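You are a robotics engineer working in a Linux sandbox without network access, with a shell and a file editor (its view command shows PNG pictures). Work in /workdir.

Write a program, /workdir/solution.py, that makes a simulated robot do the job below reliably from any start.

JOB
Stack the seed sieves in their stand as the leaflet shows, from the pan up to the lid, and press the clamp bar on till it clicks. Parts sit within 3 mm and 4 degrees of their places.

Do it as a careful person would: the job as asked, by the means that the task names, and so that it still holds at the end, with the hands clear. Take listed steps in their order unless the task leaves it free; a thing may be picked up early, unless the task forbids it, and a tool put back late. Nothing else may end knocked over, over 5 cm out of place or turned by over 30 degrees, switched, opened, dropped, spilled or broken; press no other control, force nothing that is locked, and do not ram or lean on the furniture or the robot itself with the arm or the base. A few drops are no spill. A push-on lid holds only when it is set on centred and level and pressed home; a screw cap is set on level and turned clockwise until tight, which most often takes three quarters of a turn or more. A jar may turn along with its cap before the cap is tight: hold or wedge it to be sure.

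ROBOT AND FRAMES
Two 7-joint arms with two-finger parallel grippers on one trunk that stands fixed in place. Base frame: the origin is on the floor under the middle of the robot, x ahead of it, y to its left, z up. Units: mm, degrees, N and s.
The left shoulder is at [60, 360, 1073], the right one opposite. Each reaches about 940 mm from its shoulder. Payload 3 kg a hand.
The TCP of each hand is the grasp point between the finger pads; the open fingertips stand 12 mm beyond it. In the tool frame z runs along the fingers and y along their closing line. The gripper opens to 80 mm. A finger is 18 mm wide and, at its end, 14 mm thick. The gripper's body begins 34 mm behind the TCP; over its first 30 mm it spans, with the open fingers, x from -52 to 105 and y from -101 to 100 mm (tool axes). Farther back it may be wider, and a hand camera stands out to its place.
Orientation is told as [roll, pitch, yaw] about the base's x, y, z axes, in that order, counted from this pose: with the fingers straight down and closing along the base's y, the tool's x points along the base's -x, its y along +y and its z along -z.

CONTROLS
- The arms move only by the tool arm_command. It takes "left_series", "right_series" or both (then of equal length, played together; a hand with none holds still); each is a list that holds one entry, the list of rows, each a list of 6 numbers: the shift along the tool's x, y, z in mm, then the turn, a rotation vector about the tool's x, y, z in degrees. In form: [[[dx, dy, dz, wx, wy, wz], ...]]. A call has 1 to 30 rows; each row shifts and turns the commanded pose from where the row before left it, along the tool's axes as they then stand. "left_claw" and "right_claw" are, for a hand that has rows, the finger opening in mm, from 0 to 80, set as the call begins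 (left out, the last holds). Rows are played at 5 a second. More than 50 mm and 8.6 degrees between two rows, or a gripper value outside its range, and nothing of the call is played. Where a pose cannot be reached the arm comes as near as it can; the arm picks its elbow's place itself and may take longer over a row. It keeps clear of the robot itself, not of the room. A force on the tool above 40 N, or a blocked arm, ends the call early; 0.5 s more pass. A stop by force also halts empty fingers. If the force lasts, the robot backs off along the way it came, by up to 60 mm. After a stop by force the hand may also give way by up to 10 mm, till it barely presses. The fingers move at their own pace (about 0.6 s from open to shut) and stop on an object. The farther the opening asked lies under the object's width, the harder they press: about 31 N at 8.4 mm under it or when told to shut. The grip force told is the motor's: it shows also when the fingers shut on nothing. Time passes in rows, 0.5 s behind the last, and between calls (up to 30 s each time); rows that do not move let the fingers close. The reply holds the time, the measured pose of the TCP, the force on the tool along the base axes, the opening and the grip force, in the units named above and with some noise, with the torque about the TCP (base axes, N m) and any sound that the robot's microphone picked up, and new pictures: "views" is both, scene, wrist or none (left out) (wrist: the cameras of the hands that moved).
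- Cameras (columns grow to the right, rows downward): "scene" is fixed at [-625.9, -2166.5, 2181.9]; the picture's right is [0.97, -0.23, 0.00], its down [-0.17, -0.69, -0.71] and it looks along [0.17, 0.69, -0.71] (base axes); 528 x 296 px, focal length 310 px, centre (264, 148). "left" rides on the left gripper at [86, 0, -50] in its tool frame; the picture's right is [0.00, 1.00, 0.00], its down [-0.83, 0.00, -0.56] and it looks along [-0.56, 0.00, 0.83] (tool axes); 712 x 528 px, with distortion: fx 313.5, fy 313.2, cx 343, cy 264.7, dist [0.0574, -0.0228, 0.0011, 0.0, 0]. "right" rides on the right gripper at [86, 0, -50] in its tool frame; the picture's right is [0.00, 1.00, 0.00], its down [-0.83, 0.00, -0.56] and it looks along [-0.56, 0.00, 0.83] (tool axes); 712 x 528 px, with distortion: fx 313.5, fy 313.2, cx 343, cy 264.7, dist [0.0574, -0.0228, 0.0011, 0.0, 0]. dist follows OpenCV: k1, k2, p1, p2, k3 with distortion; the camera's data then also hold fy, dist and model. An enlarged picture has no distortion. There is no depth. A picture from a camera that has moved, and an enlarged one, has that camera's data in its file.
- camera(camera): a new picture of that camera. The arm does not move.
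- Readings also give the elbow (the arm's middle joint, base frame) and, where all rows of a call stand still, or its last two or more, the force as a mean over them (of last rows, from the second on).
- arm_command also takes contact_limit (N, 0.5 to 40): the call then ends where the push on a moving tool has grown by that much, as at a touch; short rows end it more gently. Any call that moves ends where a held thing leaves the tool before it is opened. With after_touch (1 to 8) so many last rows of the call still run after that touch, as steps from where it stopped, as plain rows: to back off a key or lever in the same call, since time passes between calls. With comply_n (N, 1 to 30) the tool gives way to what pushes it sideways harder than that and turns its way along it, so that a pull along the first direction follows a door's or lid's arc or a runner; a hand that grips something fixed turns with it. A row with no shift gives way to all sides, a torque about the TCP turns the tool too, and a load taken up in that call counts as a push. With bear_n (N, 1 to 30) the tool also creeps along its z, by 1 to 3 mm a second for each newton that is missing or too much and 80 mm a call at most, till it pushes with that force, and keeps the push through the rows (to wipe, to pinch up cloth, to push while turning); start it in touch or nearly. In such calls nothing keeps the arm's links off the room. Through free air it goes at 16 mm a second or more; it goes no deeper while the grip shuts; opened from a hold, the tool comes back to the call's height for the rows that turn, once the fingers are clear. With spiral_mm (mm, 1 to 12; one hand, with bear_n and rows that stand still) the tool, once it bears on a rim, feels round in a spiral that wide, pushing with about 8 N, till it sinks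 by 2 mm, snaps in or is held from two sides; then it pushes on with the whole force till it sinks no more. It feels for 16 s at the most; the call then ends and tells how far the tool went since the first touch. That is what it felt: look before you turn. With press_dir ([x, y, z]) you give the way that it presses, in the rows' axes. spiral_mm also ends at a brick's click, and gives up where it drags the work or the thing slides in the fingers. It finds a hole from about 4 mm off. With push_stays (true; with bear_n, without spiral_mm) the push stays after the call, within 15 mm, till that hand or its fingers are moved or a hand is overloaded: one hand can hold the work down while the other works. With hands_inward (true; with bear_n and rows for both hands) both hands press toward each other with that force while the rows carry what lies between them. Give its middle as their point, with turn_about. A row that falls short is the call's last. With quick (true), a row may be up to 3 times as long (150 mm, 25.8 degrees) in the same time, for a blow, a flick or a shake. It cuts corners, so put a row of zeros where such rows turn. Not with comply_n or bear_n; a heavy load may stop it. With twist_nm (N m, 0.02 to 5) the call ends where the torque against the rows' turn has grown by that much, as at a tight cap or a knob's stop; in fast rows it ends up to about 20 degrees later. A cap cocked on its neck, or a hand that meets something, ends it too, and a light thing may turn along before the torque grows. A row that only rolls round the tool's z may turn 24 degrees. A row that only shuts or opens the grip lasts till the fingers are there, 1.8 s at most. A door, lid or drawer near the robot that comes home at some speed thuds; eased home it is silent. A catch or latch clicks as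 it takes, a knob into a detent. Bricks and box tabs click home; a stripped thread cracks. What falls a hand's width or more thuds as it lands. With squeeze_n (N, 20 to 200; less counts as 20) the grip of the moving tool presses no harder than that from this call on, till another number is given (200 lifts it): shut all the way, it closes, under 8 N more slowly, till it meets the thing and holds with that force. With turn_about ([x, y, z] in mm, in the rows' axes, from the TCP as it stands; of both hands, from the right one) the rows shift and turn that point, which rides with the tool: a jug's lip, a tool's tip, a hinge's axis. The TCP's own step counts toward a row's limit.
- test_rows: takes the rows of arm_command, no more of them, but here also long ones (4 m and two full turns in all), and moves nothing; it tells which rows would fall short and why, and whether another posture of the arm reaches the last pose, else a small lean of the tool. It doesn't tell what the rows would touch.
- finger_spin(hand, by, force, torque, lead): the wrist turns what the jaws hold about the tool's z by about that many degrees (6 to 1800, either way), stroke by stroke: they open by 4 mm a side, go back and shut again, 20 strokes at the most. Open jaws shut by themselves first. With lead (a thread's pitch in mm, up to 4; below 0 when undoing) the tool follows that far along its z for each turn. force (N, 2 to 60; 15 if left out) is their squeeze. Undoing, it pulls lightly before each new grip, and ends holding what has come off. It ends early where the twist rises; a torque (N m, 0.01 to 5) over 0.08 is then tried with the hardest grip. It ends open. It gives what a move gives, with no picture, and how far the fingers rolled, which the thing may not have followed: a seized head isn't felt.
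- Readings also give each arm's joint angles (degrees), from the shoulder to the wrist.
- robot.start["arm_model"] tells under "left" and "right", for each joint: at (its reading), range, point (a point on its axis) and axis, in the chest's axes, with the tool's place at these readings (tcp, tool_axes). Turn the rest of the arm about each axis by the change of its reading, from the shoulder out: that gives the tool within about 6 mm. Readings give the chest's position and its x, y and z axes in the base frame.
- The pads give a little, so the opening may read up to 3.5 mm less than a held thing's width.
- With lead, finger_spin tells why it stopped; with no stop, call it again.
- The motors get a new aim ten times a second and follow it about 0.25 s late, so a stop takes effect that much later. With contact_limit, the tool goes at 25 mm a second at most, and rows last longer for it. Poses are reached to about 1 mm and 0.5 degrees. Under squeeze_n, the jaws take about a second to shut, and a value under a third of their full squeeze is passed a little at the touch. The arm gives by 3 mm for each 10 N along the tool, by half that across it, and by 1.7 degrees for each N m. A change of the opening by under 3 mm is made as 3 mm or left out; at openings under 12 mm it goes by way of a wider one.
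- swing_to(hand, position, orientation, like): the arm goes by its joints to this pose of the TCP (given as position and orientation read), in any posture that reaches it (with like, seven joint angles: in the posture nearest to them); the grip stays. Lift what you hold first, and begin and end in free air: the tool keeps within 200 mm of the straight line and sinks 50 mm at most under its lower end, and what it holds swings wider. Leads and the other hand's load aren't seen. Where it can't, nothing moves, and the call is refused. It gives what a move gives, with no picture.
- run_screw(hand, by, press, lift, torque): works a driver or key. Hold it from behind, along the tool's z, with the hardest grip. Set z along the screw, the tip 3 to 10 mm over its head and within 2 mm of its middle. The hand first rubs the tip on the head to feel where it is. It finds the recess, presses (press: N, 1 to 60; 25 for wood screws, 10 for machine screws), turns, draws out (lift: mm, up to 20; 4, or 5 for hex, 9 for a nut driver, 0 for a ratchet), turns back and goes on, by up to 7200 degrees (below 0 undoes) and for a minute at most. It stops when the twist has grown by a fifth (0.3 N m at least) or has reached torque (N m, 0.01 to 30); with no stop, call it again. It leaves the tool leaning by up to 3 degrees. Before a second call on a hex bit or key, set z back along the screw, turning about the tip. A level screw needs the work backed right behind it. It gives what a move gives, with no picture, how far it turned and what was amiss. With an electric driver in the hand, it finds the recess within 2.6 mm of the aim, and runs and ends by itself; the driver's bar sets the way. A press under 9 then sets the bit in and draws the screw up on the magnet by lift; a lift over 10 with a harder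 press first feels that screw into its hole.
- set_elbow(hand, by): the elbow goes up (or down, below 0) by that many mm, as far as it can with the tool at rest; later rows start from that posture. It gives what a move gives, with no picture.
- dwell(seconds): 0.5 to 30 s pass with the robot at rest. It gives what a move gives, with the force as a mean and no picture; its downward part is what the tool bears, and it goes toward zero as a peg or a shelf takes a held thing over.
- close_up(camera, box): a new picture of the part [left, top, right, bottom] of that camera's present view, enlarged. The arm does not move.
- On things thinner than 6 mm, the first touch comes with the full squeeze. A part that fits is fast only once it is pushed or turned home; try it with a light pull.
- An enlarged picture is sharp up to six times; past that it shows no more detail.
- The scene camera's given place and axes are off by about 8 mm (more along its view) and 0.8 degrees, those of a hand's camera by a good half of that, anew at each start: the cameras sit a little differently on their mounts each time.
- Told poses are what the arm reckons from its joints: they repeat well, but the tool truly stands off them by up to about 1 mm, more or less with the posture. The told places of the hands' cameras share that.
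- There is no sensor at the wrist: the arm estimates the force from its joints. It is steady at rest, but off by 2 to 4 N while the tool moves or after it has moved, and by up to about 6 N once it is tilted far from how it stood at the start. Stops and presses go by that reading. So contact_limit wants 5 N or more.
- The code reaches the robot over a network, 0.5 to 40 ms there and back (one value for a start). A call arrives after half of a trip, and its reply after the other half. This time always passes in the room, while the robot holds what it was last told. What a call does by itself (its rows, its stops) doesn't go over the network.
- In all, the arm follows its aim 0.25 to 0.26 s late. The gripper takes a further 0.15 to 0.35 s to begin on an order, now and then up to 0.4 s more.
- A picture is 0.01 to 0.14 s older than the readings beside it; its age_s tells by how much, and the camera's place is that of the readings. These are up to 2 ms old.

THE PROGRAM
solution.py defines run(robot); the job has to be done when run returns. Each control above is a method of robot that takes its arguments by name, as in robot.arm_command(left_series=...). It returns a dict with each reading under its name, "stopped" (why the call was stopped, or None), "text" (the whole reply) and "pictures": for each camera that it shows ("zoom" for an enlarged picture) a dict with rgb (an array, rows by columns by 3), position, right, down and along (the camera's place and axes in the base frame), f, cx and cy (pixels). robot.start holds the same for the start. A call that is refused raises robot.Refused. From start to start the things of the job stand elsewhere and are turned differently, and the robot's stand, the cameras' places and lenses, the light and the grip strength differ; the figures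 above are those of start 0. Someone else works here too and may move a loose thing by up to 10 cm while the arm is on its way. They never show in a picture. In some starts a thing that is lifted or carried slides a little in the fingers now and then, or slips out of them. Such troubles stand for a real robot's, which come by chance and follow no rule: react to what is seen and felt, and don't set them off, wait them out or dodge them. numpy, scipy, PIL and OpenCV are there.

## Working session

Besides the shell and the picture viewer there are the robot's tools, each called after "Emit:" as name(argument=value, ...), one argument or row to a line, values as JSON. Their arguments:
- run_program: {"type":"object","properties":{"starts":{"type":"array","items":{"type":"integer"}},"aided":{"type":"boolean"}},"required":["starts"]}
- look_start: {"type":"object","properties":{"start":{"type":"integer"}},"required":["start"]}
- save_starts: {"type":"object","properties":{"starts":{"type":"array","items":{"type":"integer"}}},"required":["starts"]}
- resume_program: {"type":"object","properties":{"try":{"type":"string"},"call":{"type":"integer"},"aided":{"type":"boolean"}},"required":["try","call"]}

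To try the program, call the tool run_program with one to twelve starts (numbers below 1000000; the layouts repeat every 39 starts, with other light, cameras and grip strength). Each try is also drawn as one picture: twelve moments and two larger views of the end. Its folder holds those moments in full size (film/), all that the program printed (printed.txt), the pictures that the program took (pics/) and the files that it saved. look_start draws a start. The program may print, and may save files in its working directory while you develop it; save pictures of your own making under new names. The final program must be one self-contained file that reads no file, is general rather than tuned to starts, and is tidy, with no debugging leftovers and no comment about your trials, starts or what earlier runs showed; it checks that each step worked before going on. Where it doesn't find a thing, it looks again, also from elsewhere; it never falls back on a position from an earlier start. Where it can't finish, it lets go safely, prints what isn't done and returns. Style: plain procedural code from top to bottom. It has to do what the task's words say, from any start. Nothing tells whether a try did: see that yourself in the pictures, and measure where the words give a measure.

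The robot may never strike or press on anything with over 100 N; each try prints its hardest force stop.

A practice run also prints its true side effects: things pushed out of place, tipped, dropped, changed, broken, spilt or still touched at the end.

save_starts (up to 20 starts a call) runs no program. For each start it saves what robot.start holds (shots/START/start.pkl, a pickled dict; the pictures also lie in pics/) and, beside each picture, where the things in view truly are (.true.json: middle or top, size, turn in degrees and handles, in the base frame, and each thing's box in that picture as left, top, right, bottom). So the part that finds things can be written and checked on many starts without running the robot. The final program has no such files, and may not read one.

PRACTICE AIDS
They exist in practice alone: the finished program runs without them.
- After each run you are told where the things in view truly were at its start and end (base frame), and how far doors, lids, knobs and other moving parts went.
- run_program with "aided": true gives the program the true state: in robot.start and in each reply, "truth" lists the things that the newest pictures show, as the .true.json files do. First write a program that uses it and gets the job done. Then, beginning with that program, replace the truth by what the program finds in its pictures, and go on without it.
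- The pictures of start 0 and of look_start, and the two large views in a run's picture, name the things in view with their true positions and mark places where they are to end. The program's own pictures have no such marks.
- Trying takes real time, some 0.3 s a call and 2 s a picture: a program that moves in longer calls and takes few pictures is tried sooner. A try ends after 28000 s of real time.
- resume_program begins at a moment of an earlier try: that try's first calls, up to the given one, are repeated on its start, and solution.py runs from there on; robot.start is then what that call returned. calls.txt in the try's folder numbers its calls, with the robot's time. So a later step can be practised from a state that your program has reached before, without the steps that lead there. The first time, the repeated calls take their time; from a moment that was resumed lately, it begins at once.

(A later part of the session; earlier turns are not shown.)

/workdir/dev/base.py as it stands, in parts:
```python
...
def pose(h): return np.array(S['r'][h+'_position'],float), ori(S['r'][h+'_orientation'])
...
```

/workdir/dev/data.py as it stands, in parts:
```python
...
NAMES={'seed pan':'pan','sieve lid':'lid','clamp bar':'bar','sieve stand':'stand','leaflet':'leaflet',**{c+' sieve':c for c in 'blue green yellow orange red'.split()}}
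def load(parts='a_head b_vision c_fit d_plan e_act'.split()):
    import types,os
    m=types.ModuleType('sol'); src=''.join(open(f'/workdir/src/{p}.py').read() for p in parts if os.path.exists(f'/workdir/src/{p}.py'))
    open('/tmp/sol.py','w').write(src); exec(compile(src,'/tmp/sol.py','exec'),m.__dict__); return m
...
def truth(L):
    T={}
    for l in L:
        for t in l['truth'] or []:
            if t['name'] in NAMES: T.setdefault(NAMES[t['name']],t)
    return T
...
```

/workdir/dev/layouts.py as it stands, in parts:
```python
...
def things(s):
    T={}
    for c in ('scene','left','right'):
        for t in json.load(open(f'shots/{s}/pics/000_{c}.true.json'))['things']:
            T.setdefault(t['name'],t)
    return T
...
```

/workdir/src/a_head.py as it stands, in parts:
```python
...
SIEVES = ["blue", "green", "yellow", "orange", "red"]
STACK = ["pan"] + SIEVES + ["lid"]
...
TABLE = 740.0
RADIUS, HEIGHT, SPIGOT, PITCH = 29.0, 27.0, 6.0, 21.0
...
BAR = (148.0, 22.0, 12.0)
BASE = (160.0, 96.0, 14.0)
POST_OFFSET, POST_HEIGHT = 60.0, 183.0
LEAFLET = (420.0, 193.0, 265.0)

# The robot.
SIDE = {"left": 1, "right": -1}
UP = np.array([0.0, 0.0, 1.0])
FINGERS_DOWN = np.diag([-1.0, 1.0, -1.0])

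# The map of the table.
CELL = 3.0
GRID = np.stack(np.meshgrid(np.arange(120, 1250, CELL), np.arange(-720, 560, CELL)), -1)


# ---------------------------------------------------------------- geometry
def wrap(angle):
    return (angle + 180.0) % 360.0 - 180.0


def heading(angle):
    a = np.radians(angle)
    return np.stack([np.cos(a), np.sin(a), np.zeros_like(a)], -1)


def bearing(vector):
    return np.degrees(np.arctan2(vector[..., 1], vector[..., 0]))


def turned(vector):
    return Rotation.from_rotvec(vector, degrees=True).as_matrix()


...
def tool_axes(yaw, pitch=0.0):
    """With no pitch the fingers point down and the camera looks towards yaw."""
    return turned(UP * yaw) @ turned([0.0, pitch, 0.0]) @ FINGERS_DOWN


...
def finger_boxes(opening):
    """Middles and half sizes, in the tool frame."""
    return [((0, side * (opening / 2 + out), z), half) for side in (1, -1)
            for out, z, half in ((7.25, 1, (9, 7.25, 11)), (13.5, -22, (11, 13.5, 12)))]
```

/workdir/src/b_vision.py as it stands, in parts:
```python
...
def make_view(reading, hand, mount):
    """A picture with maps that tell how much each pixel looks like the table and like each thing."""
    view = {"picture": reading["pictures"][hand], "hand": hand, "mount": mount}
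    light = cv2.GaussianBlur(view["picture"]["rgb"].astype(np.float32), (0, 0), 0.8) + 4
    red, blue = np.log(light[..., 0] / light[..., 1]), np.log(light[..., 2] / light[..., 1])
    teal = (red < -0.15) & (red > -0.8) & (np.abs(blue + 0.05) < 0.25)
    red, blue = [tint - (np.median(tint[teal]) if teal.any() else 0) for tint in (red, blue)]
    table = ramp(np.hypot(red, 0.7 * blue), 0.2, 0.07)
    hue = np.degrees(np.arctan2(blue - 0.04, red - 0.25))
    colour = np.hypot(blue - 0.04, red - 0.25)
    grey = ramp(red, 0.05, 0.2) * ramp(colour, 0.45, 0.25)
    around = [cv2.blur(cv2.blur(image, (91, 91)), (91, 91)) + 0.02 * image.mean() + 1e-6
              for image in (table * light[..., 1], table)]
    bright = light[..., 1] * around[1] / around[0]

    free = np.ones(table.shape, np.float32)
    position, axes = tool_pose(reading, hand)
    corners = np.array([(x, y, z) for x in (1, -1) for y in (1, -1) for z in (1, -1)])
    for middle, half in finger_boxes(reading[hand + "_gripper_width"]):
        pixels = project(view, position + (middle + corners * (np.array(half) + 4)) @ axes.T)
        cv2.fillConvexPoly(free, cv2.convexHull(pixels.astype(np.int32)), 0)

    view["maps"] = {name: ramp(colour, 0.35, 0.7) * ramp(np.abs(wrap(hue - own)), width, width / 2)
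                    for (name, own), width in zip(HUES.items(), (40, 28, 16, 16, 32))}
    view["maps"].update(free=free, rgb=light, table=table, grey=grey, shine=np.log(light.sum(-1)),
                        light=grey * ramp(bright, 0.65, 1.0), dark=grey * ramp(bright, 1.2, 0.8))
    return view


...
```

View /workdir/view/m.png

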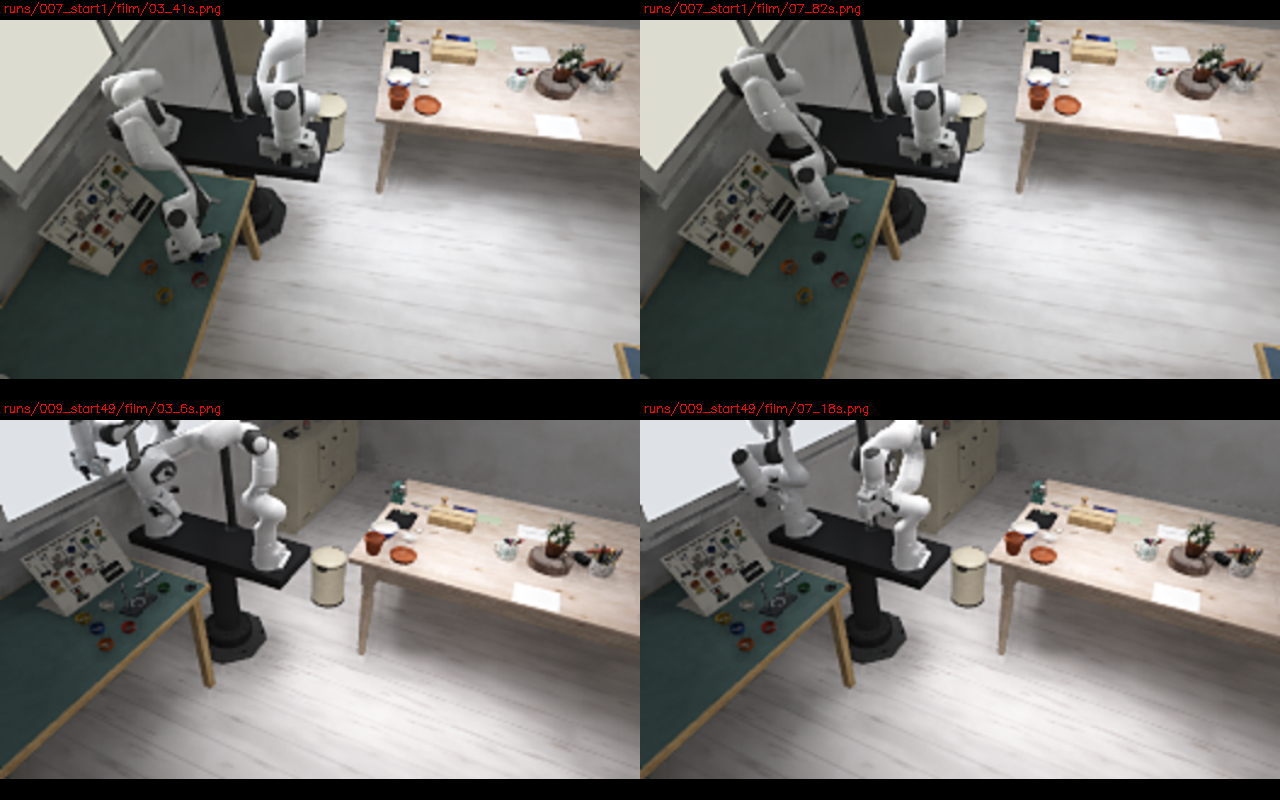

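```bash
cd /workdir; python3 - <<'EOF'
s=open('src/a_head.py').read()
s=s.replace('''# The robot.
''','''# How each thing is gripped: the TCP's height over its underside, its width there, and the opening to pass it.
GRIPS = {**{name: (24.0, 57.5, 72.0) for name in ["pan"] + SIEVES}, "lid": (25.0, 19.0, 45.0), "bar": (14.0, 21.5, 45.0)}

# The robot. The hand's pieces are boxes in the tool frame: middle, half size, rounding about z.
''')
s=s.replace('''FINGERS_DOWN = np.diag([-1.0, 1.0, -1.0])
''','''FINGERS_DOWN = np.diag([-1.0, 1.0, -1.0])
HAND = [((0, 0, -73), (8, 91, 39), 12), ((0, 0, -100), (0, 20, 12), 32), ((-41, 0, -64), (11, 16, 18), 0),
        ((92, 0, -67), (18, 12, 17), 0), ((57, 0, -88), (28, 5, 12), 0), ((0, 0, -150), (0, 0, 38), 44),
        ((0, 0, -134), (13, 70, 21), 20)]
UPPER_ARM, FOREARM, WRIST_BACK, WRIST_OFFSET = 326.5, 392.7, 207.0, 88.0
LEAST_ROOM, AMPLE_ROOM = 4.0, 14.0
''')
s=s.replace('''    """Middles and half sizes, in the tool frame."""
    return [((0, side * (opening / 2 + out), z), half) for side in (1, -1)''','''    return [((0, side * (opening / 2 + out), z), half, 0) for side in (1, -1)''')
open('src/a_head.py','w').write(s)
s=open('src/b_vision.py').read()
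s=s.replace("for middle, half in finger_boxes","for middle, half, _ in finger_boxes")
open('src/b_vision.py','w').write(s)
EOF
cat > src/d_plan.py <<'EOF'

# ---------------------------------------------------------------- planning

def shoulder(hand):
    return np.array([60.0, 360.0 * SIDE[hand], 1073.0])


def wrist_turn(hand, position, yaw):
    """How far the last joint stands from the middle of its range."""
    return wrap(yaw - bearing(position - shoulder(hand)) + 45 * SIDE[hand])


def seat_of(job, name):
    """Where the middle of a part's underside belongs."""
    height = 167.0 if name == "bar" else BASE[2] + PITCH * STACK.index(name)
    return job["places"]["stand"]["centre"] + UP * height


def obstacles(job, but=None):
    """Points on everything that stands on the table."""
    def block(size, z, step):
        x, y = np.meshgrid(*[np.linspace(-side / 2, side / 2, int(side / step) + 2) for side in size[:2]])
        return np.column_stack([x.ravel(), y.ravel(), np.full(x.size, z)])

    ring, cloud = heading(np.arange(0.0, 360.0, 15.0)), [np.zeros((1, 3))]
    for name, place in job["places"].items():
        if name == "stand":
            points = [block(BASE, BASE[2], 10)] + [ring[::3] * (6 if z < 170 else 4) + [x, 0, z]
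                                                   for x in (POST_OFFSET, -POST_OFFSET) for z in np.arange(POST_HEIGHT, 20, -16)]
        elif name == "leaflet":
            points = [block((LEAFLET[0] + 16, 0), z, 15) + [0, side * (8 + LEAFLET[1] / 2 * (1 - z / LEAFLET[2])), 0]
                      for side in (1, -1) for z in np.linspace(0, LEAFLET[2], 16)]
        elif name == "bar":
            points = [block(BAR, BAR[2], 10)]
        else:
            points = [ring * RADIUS + UP * 9, ring * 10 + UP * HEIGHT] if name == "lid" else [ring * RADIUS + UP * HEIGHT]
        if name != but:
            cloud.append(place["centre"] + np.concatenate(points) @ turned(UP * (place["yaw"] or 0)).T)
    return np.unique(np.concatenate(cloud), axis=0)


def room(hand, position, yaw, pitch, opening, cloud):
    """The clearance of hand and forearm in a pose; below 0 if the arm cannot take that pose."""
    axes, root = tool_axes(yaw, pitch), shoulder(hand)
    knuckle, elbow = position - WRIST_BACK * axes[:, 2], root
    for _ in range(3):
        back = (elbow - knuckle) - axes[:, 2] * ((elbow - knuckle) @ axes[:, 2])
        wrist = knuckle + WRIST_OFFSET * back / np.linalg.norm(back)
        span = np.linalg.norm(wrist - root)
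        along = (wrist - root) / span
        over = UP - along * along[2]
        part = min(UPPER_ARM, (UPPER_ARM ** 2 - FOREARM ** 2 + span ** 2) / (2 * span))
        elbow = root + along * part + over / np.linalg.norm(over) * np.sqrt(max(0.0, UPPER_ARM ** 2 - part ** 2))
    spare = min(UPPER_ARM + FOREARM - span, span - 300, 150 - abs(wrist_turn(hand, position, yaw)))
    if spare < 0:
        return spare

    local = (cloud[np.linalg.norm(cloud - position, axis=1) < 260] - position) @ axes
    least = 50.0
    for middle, half, rounding in HAND + finger_boxes(opening):
        out = np.maximum(np.abs(local - middle) - half, 0)
        flat = np.maximum(np.hypot(out[:, 0], out[:, 1]) - rounding, 0)
        least = np.min(np.hypot(flat, out[:, 2]), initial=least)
    left = np.cross(axes[:, 2], wrist - knuckle) / WRIST_OFFSET
    tall = cloud[cloud[:, 2] > wrist[2] - 110]
    for start, end, radius in ((knuckle, wrist, 51), (wrist, elbow, 52), (wrist, wrist + 85 * left, 50),
                               (wrist + 85 * left, (wrist + elbow) / 2 + 50 * left, 45)):
        line = end - start
        nearest = start + np.clip((tall - start) @ line / (line @ line), 0, 1)[:, None] * line
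        least = np.min(np.linalg.norm(tall - nearest, axis=1) - radius, initial=least)
    return min(least, LEAST_ROOM + spare)


def grip_point(name, centre, yaw, pitch):
    """A leaning hand grips a little higher and, to reach farther, short of a round part's middle."""
    short = 0.0 if name in ("lid", "bar") else pitch / 7
    return centre + UP * (GRIPS[name][0] + pitch / 10) + heading(yaw) * short


def grip_room(name, hand, centre, yaw, pitch, cloud):
    return min(AMPLE_ROOM, room(hand, grip_point(name, centre, yaw, pitch), yaw, pitch, GRIPS[name][2], cloud))


def ways_in(job, name):
    """The most upright ways for a hand to bring a part to its seat: (room, hand, yaw, pitch).

    A sieve is held so that the hand's camera sees its label.
    """
    stand = job["places"]["stand"]
    yaws = stand["yaw"] + np.arange(0.0, 360.0, 180.0 if name == "bar" else 3.0)
    if name in SIEVES:
        yaws = yaws[np.abs(wrap(yaws + 180 - stand["yaw"] - job["front"])) < 62]
    cloud = obstacles(job, but=name)
    for pitch in (0.0, 10.0, 20.0, 30.0):
        ways = [(grip_room(name, hand, seat_of(job, name), yaw, pitch, cloud), hand, yaw, pitch)
                for hand in SIDE for yaw in yaws]
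        ways = [way for way in ways if way[0] >= LEAST_ROOM]
        if ways:
            return ways
    return []


def direct_plan(job, name, place, ways, cloud):
    """The roomiest way to take a part from a place straight to its seat, or None."""
    plans = []
    for hand, pitch in {(way[1], way[3]) for way in ways}:
        own = sorted((way for way in ways if way[1] == hand), reverse=True)
        if name in SIEVES:
            turn = place["label"] - job["places"]["stand"]["yaw"] - job["front"]
            pairs = [(way, way[2] + turn) for way in own]
        else:
            yaws = place["yaw"] + np.array([0.0, 180.0]) if name == "bar" else np.arange(0.0, 360.0, 10.0)
            pairs = [(min(own, key=lambda way: abs(wrap(way[2] - yaw)) / 90 - way[0]), yaw) for yaw in yaws]
        for way, yaw in pairs:
            free = grip_room(name, hand, place["centre"], yaw, pitch, cloud)
            merit = min(free, way[0]) + (free + way[0]) / 10 + (hand == job["hand"]) - abs(wrap(way[2] - yaw)) / 400
            if free >= LEAST_ROOM:
                plans.append({"merit": merit, "hand": hand, "pitch": pitch, "take": yaw, "put": way[2], "spot": None})
    return max(plans, key=lambda plan: plan["merit"], default=None)


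def open_spots(job, name, cloud):
    """Spots of bare table with room for a part, the most open first."""
    free = cv2.distanceTransform((job["bare"] > 0.6).astype(np.uint8), cv2.DIST_L2, 5)[::10, ::10].ravel() * CELL
    spots = np.column_stack([GRID[::10, ::10].reshape(-1, 2), np.full(len(free), TABLE)])
    spots, free = spots[free > 40], free[free > 40]
    gap = np.array([np.hypot(*(cloud - spot)[:, :2].T).min() for spot in spots])
    reach = np.max([np.hypot(*(spots - shoulder(hand))[:, :2].T) for hand in SIDE], axis=0)
    order = np.argsort(np.maximum(reach, 700) / 5 - np.minimum(gap, 120) - np.minimum(free, 60))
    return [spots[k] for k in order if min(gap[k], free[k] + 10) > (90 if name == "bar" else 50)]


def staging_plan(job, name, place, ways, cloud):
    """A way to move a part to an open spot from which it can go straight to its seat, or None."""
    yaws = np.arange(0.0, 360.0, 10.0)
    takes = [(grip_room(name, hand, place["centre"], yaw, pitch, cloud) - pitch / 8, hand, yaw, pitch)
             for hand in SIDE for pitch in (0.0, 12.0, 20.0, 27.0, 35.0)
             for yaw in (place["yaw"] + np.array([0.0, 180.0]) if name == "bar" else yaws)]
    free, hand, take, pitch = max(takes, key=lambda way: (way[0] + way[3] / 8 >= LEAST_ROOM, way[0]))
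    if free + pitch / 8 < 1:
        return None
    plans, ways = [], sorted(ways, reverse=True)[:12]
    for spot in open_spots(job, name, cloud)[:150]:
        for put in sorted(yaws[::2], key=lambda yaw: abs(wrap(yaw - take))):
            free = grip_room(name, hand, spot, put, pitch, cloud)
            after = direct_plan(job, name, moved_place(place, spot, put - take), ways, cloud) if free > 9 else None
            if after:
                plans.append({"merit": after["merit"] + free / 3, "hand": hand, "pitch": pitch, "take": take, "put": put, "spot": spot})
        if len(plans) > 12:
            break
    return max(plans, key=lambda plan: round(plan["merit"]), default=None)


def moved_place(place, centre, turn):
    moved = {"centre": centre.copy(), "yaw": None if place["yaw"] is None else place["yaw"] + turn}
    if "label" in place:
        moved.update(label=place["label"] + turn, marks=np.roll(place["marks"], round(turn)) / 4)
    return moved


def plan_for(job, name):
    place, ways, cloud = job["places"][name], ways_in(job, name), obstacles(job, but=name)
    return direct_plan(job, name, place, ways, cloud) or staging_plan(job, name, place, ways, cloud)

EOF
cat > dev/t_plan.py <<'EOF'
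import sys,time; sys.path.insert(0,'/workdir/dev')
from data import *
from layouts import things
S=load(); np.set_printoptions(precision=0,suppress=True,linewidth=200)
def layout(s):
    T={NAMES[k]:t for k,t in things(s).items() if k in NAMES}
    for f in glob.glob('runs/00[789]_start*/log.pkl'):
        if int(f.split('start')[1].split('/')[0])%39==s:
            for k,t in truth(pickle.load(open(f,'rb'))).items(): T.setdefault(k,t)
    return T
tot=0
for s in map(int,sys.argv[1:]) if sys.argv[1:] else range(39):
    T=layout(s); t0=time.time()
    for front in (90,-90):
        P={k:dict(centre=np.array(t['centre'][:2]+[740.]),yaw=t['yaw'] if k in('bar','stand','leaflet') else None) for k,t in T.items()}
        for k in S.SIEVES:
            if k in P: P[k].update(label=T[k]['yaw']-90,marks=np.zeros(360))
        xy=np.array([p['centre'][:2] for k,p in P.items() if k!='leaflet']); lo,hi=xy.min(0)-20,xy.max(0)+20
        job=dict(places=P,front=front,hand='right',bare=((S.GRID>lo)&(S.GRID<hi)).all(-1)*1.)
        if 'leaflet' in P:
            d=(S.GRID-P['leaflet']['centre'][:2])@S.turned(S.UP*P['leaflet']['yaw'])[:2,:2]; job['bare'][(abs(d)<[210,97]).all(-1)]=0
        o=[]
        for n in S.PARTS:
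            if n not in P: o.append(n+'?'); continue
            r=n[:3]
            for k in range(3):
                p=S.plan_for(job,n)
                if p is None: r+=' NONE'; break
                job['hand']=p['hand']; fr=S.grip_room(n,p['hand'],P[n]['centre'],p['take'],p['pitch'],S.obstacles(job,n))
                r+=f" {p['hand'][0]}{fr:.0f}"+(f"p{p['pitch']:.0f}" if p['pitch'] else '')
                if p['spot'] is None: r+=f"/{S.grip_room(n,p['hand'],S.seat_of(job,n),p['put'],p['pitch'],S.obstacles(job,n)):.0f}"; break
                P[n]=S.moved_place(P[n],p['spot'],p['put']-p['take']); tot+=1
            P[n]=dict(centre=S.seat_of(job,n),yaw=P['stand']['yaw'] if n=='bar' else None); o.append(r)
        print(s,'|'.join(o),round(time.time()-t0))
print(tot)
EOF
timeout 570 python3 dev/t_plan.py $(seq 0 19) > /tmp/p1 2>&1 & timeout 570 python3 dev/t_plan.py $(seq 20 38) > /tmp/p2 2>&1; wait; cat /tmp/p1 /tmp/p2
```

```text
0 pan r14/10|blu r14/9|gre r11/9|yel l14 r14/9|ora r14/9|red r14/9|lid r14/7|bar r6/13 1
0 pan r14/10|blu r14/9|gre r10/9|yel l14 r14/9|ora r14/9|red r14/9|lid r14/7|bar r6/13 1
1 pan r14/10|blu r11/9|gre r14/9|yel l14p35 l14/9|ora r14/9|red l14/9|lid l14/7|bar NONE 1
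1 pan r14/10|blu r11/9|gre r14/9|yel l14p35 l14/9|ora r14/9|red l14/9|lid l14/7|bar NONE 2
2 pan r14/10|blu r12/9|gre r14/9|yel l14/9|ora l14/9|red l13p12 l14/9|lid l14/7|bar NONE 1
2 pan r14/10|blu r12/9|gre r14/9|yel l14/9|ora l14/9|red l13p12 l14/9|lid l14/7|bar NONE 2
3 pan r14/10|blu l14/9|gre l14p12 l14/9|yel l14p27 l14/9|ora l14/9|red l14/9|lid l14/7|bar NONE 1
3 pan r14/10|blu l14/5|gre l14p12 l14/9|yel l14p27 l14/9|ora l14/9|red l14/9|lid l14/7|bar NONE 2
4 pan r14/10|blu r10/9|gre r14/9|yel l14p12 l14/9|ora r14p12 r14/9|red l11/9|lid l14/7|bar l14/13 1
4 pan r14/10|blu r10/9|gre r14/9|yel l14p12 l14/9|ora r14p12 r14/9|red l11/9|lid l14/7|bar l14/13 3
5 pan r14/10|blu l14/9|gre l14/9|yel r14p27 r14/9|ora r9/9|red l14/9|lid l14/7|bar NONE 1
5 pan r14/10|blu l14/9|gre l14/9|yel r14p27 r14/9|ora r9/9|red l14/9|lid l14/7|bar NONE 2
6 pan l14/10|blu l14/9|gre l14/9|yel r14p12 r14/9|ora r14/9|red r14/9|lid l14/7|bar l14/13 1
6 pan l14/10|blu l14/9|gre l14/9|yel r14p12 r14/9|ora r14/9|red r14/9|lid l14/7|bar l14/13 2
7 pan r14/10|blu r14/9|gre r14/9|yel r14p20 r14/9|ora r11/9|red l14/9|lid r14/7|bar l5p35 l14/13 1
7 pan r14/10|blu r14/9|gre r14/9|yel r14p20 r14/9|ora r12/9|red l14/9|lid r14/7|bar l5p35 l14/13 2
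8 pan r14/10|blu r14/9|gre r14/9|yel r14p20 r14/9|ora l13/8|red r14p12 r14/9|lid l14/7|bar NONE 1
8 pan r14/10|blu r14/9|gre r14/9|yel r14p20 r14/9|ora l13/8|red r14p12 r14/9|lid l14/7|bar NONE 2
9 pan r14/10|blu r14/9|gre l14/9|yel r14p12 r14/9|ora l14/9|red r14/9|lid r14/7|bar NONE 1
9 pan r14/10|blu r14/9|gre l14/9|yel r14p12 r14/9|ora l14/9|red r14/9|lid r14/7|bar NONE 2
10 pan r14/10|blu r10p35 r14/9|gre r14/9|yel r14/9|ora l14p35 l14/9|red l14/9|lid l14/7|bar l14/13 1
10 pan r14/10|blu r10p35 r14/9|gre r14/9|yel r14/9|ora l14p35 l14/9|red l14/9|lid l14/7|bar l14/13 2
11 pan r14/10|blu l14/9|gre l14/9|yel NONE|ora r13/9|red r14/9|lid r14/7|bar NONE 1
11 pan r14/10|blu l14/9|gre l14/9|yel NONE|ora r13/9|red r14/9|lid r14/7|bar NONE 2
12 pan r14/10|blu l14p20 l14/9|gre l14/9|yel r14/9|ora r14/9|red r10/9|lid l14/7|bar l14p20 l14/13 1
12 pan r14/10|blu l14p20 l14/9|gre l14/9|yel r14/9|ora r14/9|red r10/9|lid l14/7|bar l14p20 l14/13 2
13 pan l14 r14/10|blu l14 r14/9|gre r14/9|yel r14/9|ora r14/9|red r7p35 r14/9|lid r14/7|bar r14/13 1
13 pan l14 r14/10|blu l14 r14/9|gre r14/9|yel r14/9|ora r14/9|red r7p35 r14/9|lid r14/7|bar r14/13 3
14 pan r14/10|blu l14/9|gre r14/9|yel r14p12 r14/9|ora r14/9|red l14/9|lid r14/7|bar r14/13 1
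14 pan r14/10|blu l14/9|gre r14/9|yel r14p12 r14/9|ora r14/9|red l14/9|lid r14/7|bar r14/13 2
15 pan r14/10|blu l14/9|gre l14/9|yel r14/9|ora r14/9|red l14/9|lid l14/7|bar l8/13 1
15 pan r14/10|blu l14/9|gre l14/9|yel r14/9|ora r14/9|red l14/9|lid l14/7|bar l8/13 1
16 pan r14/10|blu l14p20 l14/9|gre l14/9|yel l14/9|ora l5/8|red l7/9|lid l13/7|bar l14/13 1
16 pan r14/10|blu l14p20 l14/9|gre l14/9|yel l14/9|ora l5/8|red l7/9|lid l13/7|bar l14/13 2
17 pan r14/10|blu r14/9|green?|yel l14p35 l14/14|ora l9/8|red r14/9|lid r14/7|bar l14/13 1
17 pan r14/10|blu r14/9|green?|yel l14p35 l14/14|ora l9/9|red r14/9|lid r14/7|bar l14/13 2
18 pan r14/10|blu l14p12 l14/9|gre l14/9|yel r7/9|ora r6/8|red l14/9|lid l14/7|bar l9/13 1
18 pan r14/10|blu l14p12 l14/9|gre l14/9|yel r7/9|ora r6/8|red l14/9|lid l14/7|bar l9/13 2
19 pan l14/10|blu l14/9|gre l14/9|yel l14p20 l14/9|ora r8/9|red r14/9|lid r14/7|bar NONE 1
19 pan l14/10|blu l14/9|gre l14/9|yel l14p20 l14/9|ora r8/9|red r14/9|lid r14/7|bar NONE 2
52
20 pan r14/10|blu r14p12 r11/9|gre r12/9|yel l14p20 l14/9|ora l14/9|red l14/9|lid l14/7|bar l14/13 1
20 pan r14/10|blu r14p12 r11/9|gre r12/9|yel l14p20 l14/9|ora l14/9|red l14/9|lid l14/7|bar l14/13 3
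21 pan r14/10|blu r14/9|gre r14/9|yel l14p12 l14/9|ora l14/9|red r10p35 l14/9|lid l14/7|bar r8p35 r14/13 1
21 pan r14/10|blu r14/9|gre r14/9|yel l14p12 l14/9|ora l14/9|red r10p35 l14/9|lid l14/7|bar r8p35 r14/13 3
22 pan r14/10|blu r14/9|green?|yel l14/14|ora l14/9|red l14p20 l14/9|lid l14/7|bar NONE 1
22 pan r14/10|blu r14/9|green?|yel l14/14|ora l14/9|red l14p20 l14/9|lid l14/7|bar NONE 2
23 pan r14/10|blu r14/9|gre r14/9|yel r14p20 r14/9|ora r14/9|red r14/9|lid r14/7|bar r14/13 1
23 pan r14/10|blu r14/9|gre r14/9|yel r14p20 r14/9|ora r14/9|red r14/9|lid r14/7|bar r14/13 2
24 pan r14/10|blu r14/9|gre r14/9|yel l14/9|ora l11/9|red l5/9|lid r14/7|bar NONE 1
24 pan r14/10|blu r14/9|gre r14/9|yel l14/9|ora l11/9|red l5/9|lid r14/7|bar NONE 2
25 pan r14/10|blu r14/9|gre r14/9|yel l14 r14/9|ora r14/9|red r4/9|lid r14/7|bar NONE 1
25 pan r14/10|blu r14/9|gre r14/9|yel l14 r14/9|ora r14/9|red r4/9|lid r14/7|bar NONE 1
26 pan r14/10|blu r14/9|gre r14/9|yel r14/9|ora r14/9|red l7/9|lid r14/7|bar r14/13 1
26 pan r14/10|blu r14/9|gre r14/9|yel r14/9|ora r14/9|red l7/9|lid r14/7|bar r14/13 1
27 pan r14/10|blu l14/9|gre l14/9|yel r5/9|ora r12/9|red l14p12 l11/9|lid l14/7|bar l14/13 1
27 pan r14/10|blu l14/9|gre l14/9|yel r5/9|ora r12/9|red l14p12 l11/9|lid l14/7|bar l14/13 2
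28 pan r14/10|blu l4/9|gre l12/9|yel r13/9|ora l14/9|red l14/9|lid?|bar NONE 1
28 pan r14/10|blu l4/9|gre l12/9|yel r12/9|ora l14/9|red l14/9|lid?|bar NONE 1
29 pan r14/10|blu r14/9|gre r14/9|yel r10/9|ora l14/9|red r14p12 r14/9|lid l14/7|bar l14/13 1
29 pan r14/10|blu r14/9|gre r14/9|yel r10/9|ora l14/9|red r14p12 r14/9|lid l14/7|bar l14/13 2
30 pan r14/10|blu r12/9|gre r14/9|yel l14p27 l14/9|ora r14p12 r14/9|red r14p12 r14/9|lid r14/7|bar l14/13 1
30 pan r14/10|blu r12/9|gre r14/9|yel l14p27 l14/9|ora r14p12 r14/9|red r14p12 r14/9|lid r14/7|bar l14/13 3
31 pan r14/10|blu r14/9|green?|yel r14p27 r14/14|ora r10/8|red l11/9|lid l14/7|bar r14/13 1
31 pan r14/10|blu r14/9|green?|yel r14p27 r14/14|ora r10/8|red l11/9|lid l14/7|bar r14/13 2
32 pan l7/10|blu l14/9|gre l14/9|yel r5/4|ora r7/9|red l14/9|lid l14/7|bar r10p35 r14/13 1
32 pan l7/10|blu l14/9|gre l14/9|yel r5/4|ora r7/9|red l14/9|lid l14/7|bar r10p35 r14/13 2
33 pan r14/10|blu l3p20 l14/9|gre l14/9|yel l14/9|ora l14/9|red l14/9|lid l14/7|bar r14/13 1
33 pan r14/10|blu l3p20 l14/9|gre l14/9|yel l14/9|ora l14/9|red l14/9|lid l14/7|bar r14/13 2
34 pan r14/10|blu r11/9|gre r14/9|yel NONE|ora r14/9|red r13/9|lid r14/7|bar NONE 1
34 pan r14/10|blu r11/9|gre r14/9|yel NONE|ora r14/9|red r13/9|lid r14/7|bar NONE 2
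35 pan?|blu l14/11|gre l14/9|yel l14p12 l14/9|ora l14/9|red l14/9|lid l14/7|bar l14/13 1
35 pan?|blu l14/11|gre l14/9|yel l14p12 l14/9|ora l14/9|red l14/9|lid l14/7|bar l14/13 2
36 pan r14/10|blu l14p12 l14/9|gre l14/9|yel l14/9|ora l14/9|red l14/9|lid l14/7|bar NONE 1
36 pan r14/10|blu l14p12 l14/9|gre l14/9|yel l14/9|ora l14/9|red l14/9|lid l14/7|bar NONE 2
37 pan l14/10|blu r14/9|gre l14/9|yel r13/9|ora r10/9|red l14p35 l11/9|lid l14/7|bar l14/13 1
37 pan l14/10|blu r14/9|gre l14/9|yel r13/9|ora r10/9|red l14p35 l11/9|lid l14/7|bar l14/13 2
38 pan r14/10|blu r14/5|gre r14/9|yel l14 r14/9|ora NONE|red r14/9|lid r8p35 r14/7|bar r14/13 1
38 pan r14/10|blu r14/9|gre r14/9|yel l14 r14/9|ora NONE|red r14/9|lid r8p35 r14/7|bar r14/13 2
42
```

```bash
cd /workdir; python3 - <<'EOF'
s=open('dev/t_plan.py').read()
a=s.index('def layout'); b=s.index('tot=0')
open('dev/data.py','a').write('from layouts import things\n'+s[a:b])
open('dev/t_plan.py','w').write(s[:a]+s[b:])
EOF
cat > dev/t_bar.py <<'EOF'
import sys,time; sys.path.insert(0,'/workdir/dev')
from data import *
S=load(); np.set_printoptions(precision=0,suppress=True,linewidth=200)
for s in range(39):
    T=layout(s)
    P={k:dict(centre=np.array(t['centre'][:2]+[740.]),yaw=t['yaw'] if k in('bar','stand','leaflet') else None) for k,t in T.items() if k in('bar','stand','leaflet')}
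    b=P['bar']; l=P['leaflet']; R=S.turned(S.UP*l['yaw']); d=(b['centre']-l['centre'])@R
    o=[]
    for keys in (['leaflet'],['stand'],['leaflet','stand']):
        cl=S.obstacles(dict(places={k:P[k] for k in keys}))
        o.append(np.array([max(S.grip_room('bar',h,b['centre']+S.heading(b['yaw'])*x,b['yaw']+y,0,cl) for h in S.SIDE for y in(0,180)) for x in((-60,-40,-20,0,20,40,60) if len(keys)>1 else (0,))]))
    if o[2][3]<8: print(s,'along',round(d[0]),'from foot',round(abs(d[1])-96.5),'angle',S.wrap(2*(b['yaw']-l['yaw']))/2,'stand',np.round((P['stand']['centre']-b['centre'])@S.turned(S.UP*b['yaw']))[:2],*o)
for s,n in((11,'yellow'),(34,'yellow'),(38,'orange'),(33,'blue'),(13,'red'),(38,'lid')):
    T=layout(s); P={k:dict(centre=np.array(t['centre'][:2]+[740.]),yaw=t['yaw'] if k in('bar','stand','leaflet') else None) for k,t in T.items() if k not in S.STACK[:S.STACK.index(n)]}
    for keys in ([],['leaflet'],['stand'],[k for k in P if k!=n]):
        cl=S.obstacles(dict(places={k:P[k] for k in keys}))
        print(s,n,keys[:2],{h:np.array([max(S.grip_room(n,h,P[n]['centre'],y,p,cl) for y in np.arange(0.,360,5)) for p in(0,12,20,27,35,45)]) for h in S.SIDE})
EOF
python3 dev/t_bar.py
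```

```text
0 along 205 from foot 98 angle 7.0 stand [176.  20.] [6.] [12.] [ 8.  5.  4.  6.  9. 11. 11.]
1 along 251 from foot 196 angle 88.0 stand [ -4. 138.] [14.] [0.] [14.  9.  0.  0.  0.  0. 14.]
2 along 161 from foot 81 angle 2.0 stand [231.  73.] [0.] [14.] [0. 0. 0. 0. 0. 0. 0.]
3 along 118 from foot 68 angle 24.0 stand [-65. 171.] [0.] [14.] [-4.  0.  0.  0.  0.  0.  6.]
5 along -37 from foot 72 angle 10.0 stand [-97. 193.] [0.] [14.] [0. 0. 0. 0. 0. 0. 0.]
7 along 90 from foot 206 angle 87.0 stand [ -54. -129.] [14.] [2.] [14. 14.  7.  2.  4. -1.  6.]
8 along 86 from foot 77 angle 25.0 stand [152.  58.] [0.] [14.] [0. 0. 0. 0. 1. 8. 0.]
9 along 20 from foot 92 angle -6.0 stand [ 19. 109.] [0.] [14.] [4. 1. 2. 0. 0. 0. 0.]
11 along -23 from foot 57 angle 17.0 stand [  -7. -105.] [0.] [11.] [0. 0. 0. 0. 0. 0. 0.]
12 along 165 from foot 215 angle 88.0 stand [-33. 153.] [14.] [1.] [ 5.  0.  0.  1. 14. 14. 14.]
15 along 297 from foot 49 angle 28.0 stand [167.  71.] [14.] [8.] [14. 14. 14.  8.  0.  0.  0.]
19 along 240 from foot 48 angle 30.0 stand [-103.  -97.] [0.] [14.] [0. 0. 0. 0. 0. 0. 8.]
22 along 80 from foot 90 angle 13.0 stand [ 65. 145.] [0.] [14.] [ 0.  0.  0.  0.  3.  7. 13.]
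24 along 160 from foot 90 angle -12.0 stand [126. 138.] [0.] [14.] [14.  8.  3.  0.  0.  0.  0.]
25 along 120 from foot 73 angle 22.0 stand [-247.   73.] [0.] [14.] [9. 0. 0. 0. 0. 0. 0.]
28 along 93 from foot 70 angle 5.0 stand [ 67. 122.] [0.] [14.] [0. 0. 0. 0. 0. 0. 0.]
34 along 217 from foot 81 angle 12.0 stand [-180.  -37.] [0.] [14.] [ 2.  0.  0.  0.  0.  0. 14.]
36 along 187 from foot 69 angle -11.0 stand [ 96. 162.] [0.] [14.] [14.  5.  0.  0.  0.  0.  0.]
11 yellow [] {'left': array([-108.,  -69.,  -47.,  -31.,  -18.,   -9.]), 'right': array([-72., -33., -11.,   8.,  14.,  14.])}
11 yellow ['leaflet'] {'left': array([-108.,  -69.,  -47.,  -31.,  -18.,   -9.]), 'right': array([-72., -33., -11.,   8.,  14.,  14.])}
11 yellow ['stand'] {'left': array([-108.,  -69.,  -47.,  -31.,  -18.,   -9.]), 'right': array([-72., -33., -11.,   3.,   2.,  -3.])}
11 yellow ['stand', 'orange'] {'left': array([-108.,  -69.,  -47.,  -31.,  -18.,   -9.]), 'right': array([-72., -33., -11.,   3.,   2.,  -3.])}
34 yellow [] {'left': array([-138.,  -98.,  -76.,  -60.,  -47.,  -37.]), 'right': array([-88., -49., -27., -12.,   5.,  14.])}
34 yellow ['leaflet'] {'left': array([-138.,  -98.,  -76.,  -60.,  -47.,  -37.]), 'right': array([-88., -49., -27., -12.,   5.,  13.])}
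34 yellow ['stand'] {'left': array([-138.,  -98.,  -76.,  -60.,  -47.,  -37.]), 'right': array([-88., -49., -27., -12.,  -1.,  -1.])}
34 yellow ['stand', 'orange'] {'left': array([-138.,  -98.,  -76.,  -60.,  -47.,  -37.]), 'right': array([-88., -49., -27., -12.,  -1.,  -1.])}
38 orange [] {'left': array([-100.,  -61.,  -39.,  -23.,  -10.,   -1.]), 'right': array([-74., -35., -13.,   6.,  14.,  14.])}
38 orange ['leaflet'] {'left': array([-100.,  -61.,  -39.,  -23.,  -10.,   -1.]), 'right': array([-74., -35., -13.,   6.,  14.,  14.])}
38 orange ['stand'] {'left': array([-100.,  -61.,  -39.,  -23.,  -10.,   -1.]), 'right': array([-74., -35., -13.,  -1.,  -1.,   0.])}
38 orange ['stand', 'red'] {'left': array([-100.,  -61.,  -39.,  -23.,  -10.,   -1.]), 'right': array([-74., -35., -13.,  -1.,  -1.,   0.])}
33 blue [] {'left': array([-60., -21.,   5.,  14.,  14.,  14.]), 'right': array([-106.,  -66.,  -45.,  -29.,  -16.,   -7.])}
33 blue ['leaflet'] {'left': array([-60., -21.,   5.,  14.,  14.,  14.]), 'right': array([-106.,  -66.,  -45.,  -29.,  -16.,   -7.])}
33 blue ['stand'] {'left': array([-60., -21.,   3.,   5.,  -2.,  -2.]), 'right': array([-106.,  -66.,  -45.,  -29.,  -16.,   -7.])}
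33 blue ['stand', 'green'] {'left': array([-60., -21.,   3.,   5.,  -2.,  -2.]), 'right': array([-106.,  -66.,  -45.,  -29.,  -16.,   -7.])}
13 red [] {'left': array([-98., -59., -37., -21.,  -8.,   5.]), 'right': array([-76., -37., -15.,   5.,  14.,  14.])}
13 red ['leaflet'] {'left': array([-98., -59., -37., -21.,  -8.,   5.]), 'right': array([-76., -37., -15.,   5.,  14.,  14.])}
13 red ['stand'] {'left': array([-98., -59., -37., -21.,  -8.,   5.]), 'right': array([-76., -37., -15.,  -1.,   9.,  14.])}
13 red ['stand', 'lid'] {'left': array([-98., -59., -37., -21.,  -8.,   5.]), 'right': array([-76., -37., -15.,  -1.,   9.,  14.])}
38 lid [] {'left': array([-224., -186., -164., -149., -136., -127.]), 'right': array([-45.,  -8.,  14.,  14.,  14.,  14.])}
38 lid ['leaflet'] {'left': array([-224., -186., -164., -149., -136., -127.]), 'right': array([-45.,  -8.,  14.,  14.,  14.,  14.])}
38 lid ['stand'] {'left': array([-224., -186., -164., -149., -136., -127.]), 'right': array([-45.,  -8.,  -1.,  -1.,   8.,  14.])}
38 lid ['stand', 'bar'] {'left': array([-224., -186., -164., -149., -136., -127.]), 'right': array([-45.,  -8.,  -1.,  -1.,   8.,  14.])}
```

```bash
cd /workdir; cat > dev/t_far.py <<'EOF'
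import sys,time; sys.path.insert(0,'/workdir/dev')
from data import *
S=load(); np.set_printoptions(precision=0,suppress=True,linewidth=200)
from scipy.spatial import ConvexHull
def arm(hand,position,axes,swivel=0):
    root=S.shoulder(hand); knuckle,elbow=position-207*axes[:,2],root
    for _ in range(6):
        back=(elbow-knuckle)-axes[:,2]*((elbow-knuckle)@axes[:,2]); wrist=knuckle+88*back/np.linalg.norm(back)
        span=np.linalg.norm(wrist-root); along=(wrist-root)/span; over=S.UP-along*along[2]; over/=np.linalg.norm(over)
        part=min(326.5,(326.5**2-392.7**2+span**2)/(2*span)); e=root+along*part+over*np.sqrt(max(0,326.5**2-part**2))
        f=(wrist-e)/np.linalg.norm(wrist-e); n=over-f*(over@f); n/=np.linalg.norm(n)
        elbow=wrist-384*(f*np.cos(.2116)-n*np.sin(.2116))
    f=(wrist-elbow)/384
    return 719.2-span,knuckle,wrist,f,np.cross(axes[:,2],wrist-knuckle)/88
def seg(p,a,b,r):
    l=b-a; return (np.linalg.norm(p-a-np.clip((p-a)@l/(l@l),0,1)[:,None]*l,axis=1)-r).min()
for s,n in((11,'yellow'),(34,'yellow'),(38,'orange'),(33,'blue'),(13,'red'),(38,'lid'),(1,'yellow'),(37,'red'),(10,'blue')):
    T=layout(s); st=T['sieve stand' if 0 else 'stand']; c=np.array(T[n]['centre'][:2]+[740.])
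    posts=np.array([np.array(st['centre'][:2]+[z])+S.heading(st['yaw'])*x for x in(60,-60) for z in np.arange(919,780,-8.)])
    for short,z in((5,766),(9,769),(24,772)):
      best={}
      for h in S.SIDE:
        for p in np.arange(0,56,2.5):
            for dy in range(-70,71,5):
                yaw=S.bearing(c-S.shoulder(h))+180+dy; ax=S.tool_axes(yaw,p); pos=c+S.heading(yaw)*short+[0,0,z-740]
                sp,k,w,f,l=arm(h,pos,ax)
                if sp<2: continue
                com=min(seg(posts,k,w,51),seg(posts,w-10*l,w+80*l,50),seg(posts,w-310*f,w-210*f,58),seg(posts,w-200*f+80*l,w+80*l,32),seg(posts,w-220*f+20*l,w-170*f+70*l,42))-5
                full=min(com,seg(posts,w-250*f,w,52)-5,seg(posts,w-220*f+20*l,w+80*l,50)-5)
                for key,v in(('hollow',com),('full',full)):
                    if v>best.get(key,(-999,))[0]: best[key]=(round(v),h,float(p),dy,round(sp))
      print(s,n,short,best)
EOF
python3 dev/t_far.py
```

```text
11 yellow 5 {'hollow': (84, 'right', 55.0, 40, 6), 'full': (70, 'right', 55.0, -5, 5)}
11 yellow 9 {'hollow': (93, 'right', 55.0, 45, 4), 'full': (81, 'right', 55.0, 45, 4)}
11 yellow 24 {'hollow': (138, 'left', 47.5, 5, 7), 'full': (138, 'left', 47.5, 5, 7)}
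34 yellow 5 {'hollow': (33, 'right', 40.0, 15, 2), 'full': (3, 'right', 40.0, 15, 2)}
34 yellow 9 {'hollow': (46, 'right', 50.0, 30, 3), 'full': (20, 'right', 47.5, 30, 2)}
34 yellow 24 {'hollow': (73, 'right', 55.0, 40, 5), 'full': (52, 'right', 55.0, 40, 5)}
38 orange 5 {'hollow': (9, 'right', 55.0, -40, 5), 'full': (9, 'right', 55.0, -40, 5)}
38 orange 9 {'hollow': (15, 'right', 55.0, -45, 3), 'full': (15, 'right', 55.0, -45, 3)}
38 orange 24 {'hollow': (66, 'left', 55.0, -30, 5), 'full': (66, 'left', 55.0, -30, 5)}
33 blue 5 {'hollow': (77, 'left', 55.0, -50, 5), 'full': (52, 'left', 55.0, 5, 7)}
33 blue 9 {'hollow': (83, 'left', 50.0, -50, 7), 'full': (56, 'left', 55.0, -50, 7)}
33 blue 24 {'hollow': (97, 'left', 55.0, -55, 6), 'full': (77, 'left', 55.0, -55, 6)}
13 red 5 {'hollow': (70, 'right', 47.5, -40, 2), 'full': (30, 'right', 55.0, -40, 4)}
13 red 9 {'hollow': (171, 'left', 52.5, 0, 3), 'full': (171, 'left', 52.5, 0, 3)}
13 red 24 {'hollow': (216, 'left', 55.0, -35, 3), 'full': (216, 'left', 55.0, -35, 3)}
38 lid 5 {'hollow': (122, 'right', 55.0, 55, 9), 'full': (122, 'right', 55.0, 55, 9)}
38 lid 9 {'hollow': (135, 'right', 55.0, 60, 3), 'full': (134, 'right', 55.0, 60, 3)}
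38 lid 24 {'hollow': (150, 'right', 55.0, 60, 7), 'full': (149, 'right', 55.0, 60, 7)}
1 yellow 5 {'hollow': (141, 'left', 55.0, -45, 4), 'full': (125, 'left', 55.0, -45, 4)}
1 yellow 9 {'hollow': (142, 'left', 55.0, -45, 6), 'full': (128, 'left', 55.0, -45, 6)}
1 yellow 24 {'hollow': (166, 'left', 55.0, -50, 7), 'full': (152, 'left', 55.0, -50, 7)}
37 red 5 {'hollow': (160, 'left', 55.0, -45, 5), 'full': (149, 'left', 55.0, -45, 5)}
37 red 9 {'hollow': (162, 'left', 55.0, -45, 7), 'full': (151, 'left', 55.0, -45, 7)}
37 red 24 {'hollow': (186, 'left', 55.0, -50, 8), 'full': (176, 'left', 55.0, -50, 8)}
10 blue 5 {'hollow': (119, 'right', 55.0, 60, 5), 'full': (119, 'right', 55.0, 60, 5)}
10 blue 9 {'hollow': (123, 'right', 55.0, 60, 7), 'full': (123, 'right', 55.0, 60, 7)}
10 blue 24 {'hollow': (138, 'right', 55.0, 60, 11), 'full': (138, 'right', 55.0, 60, 11)}
```

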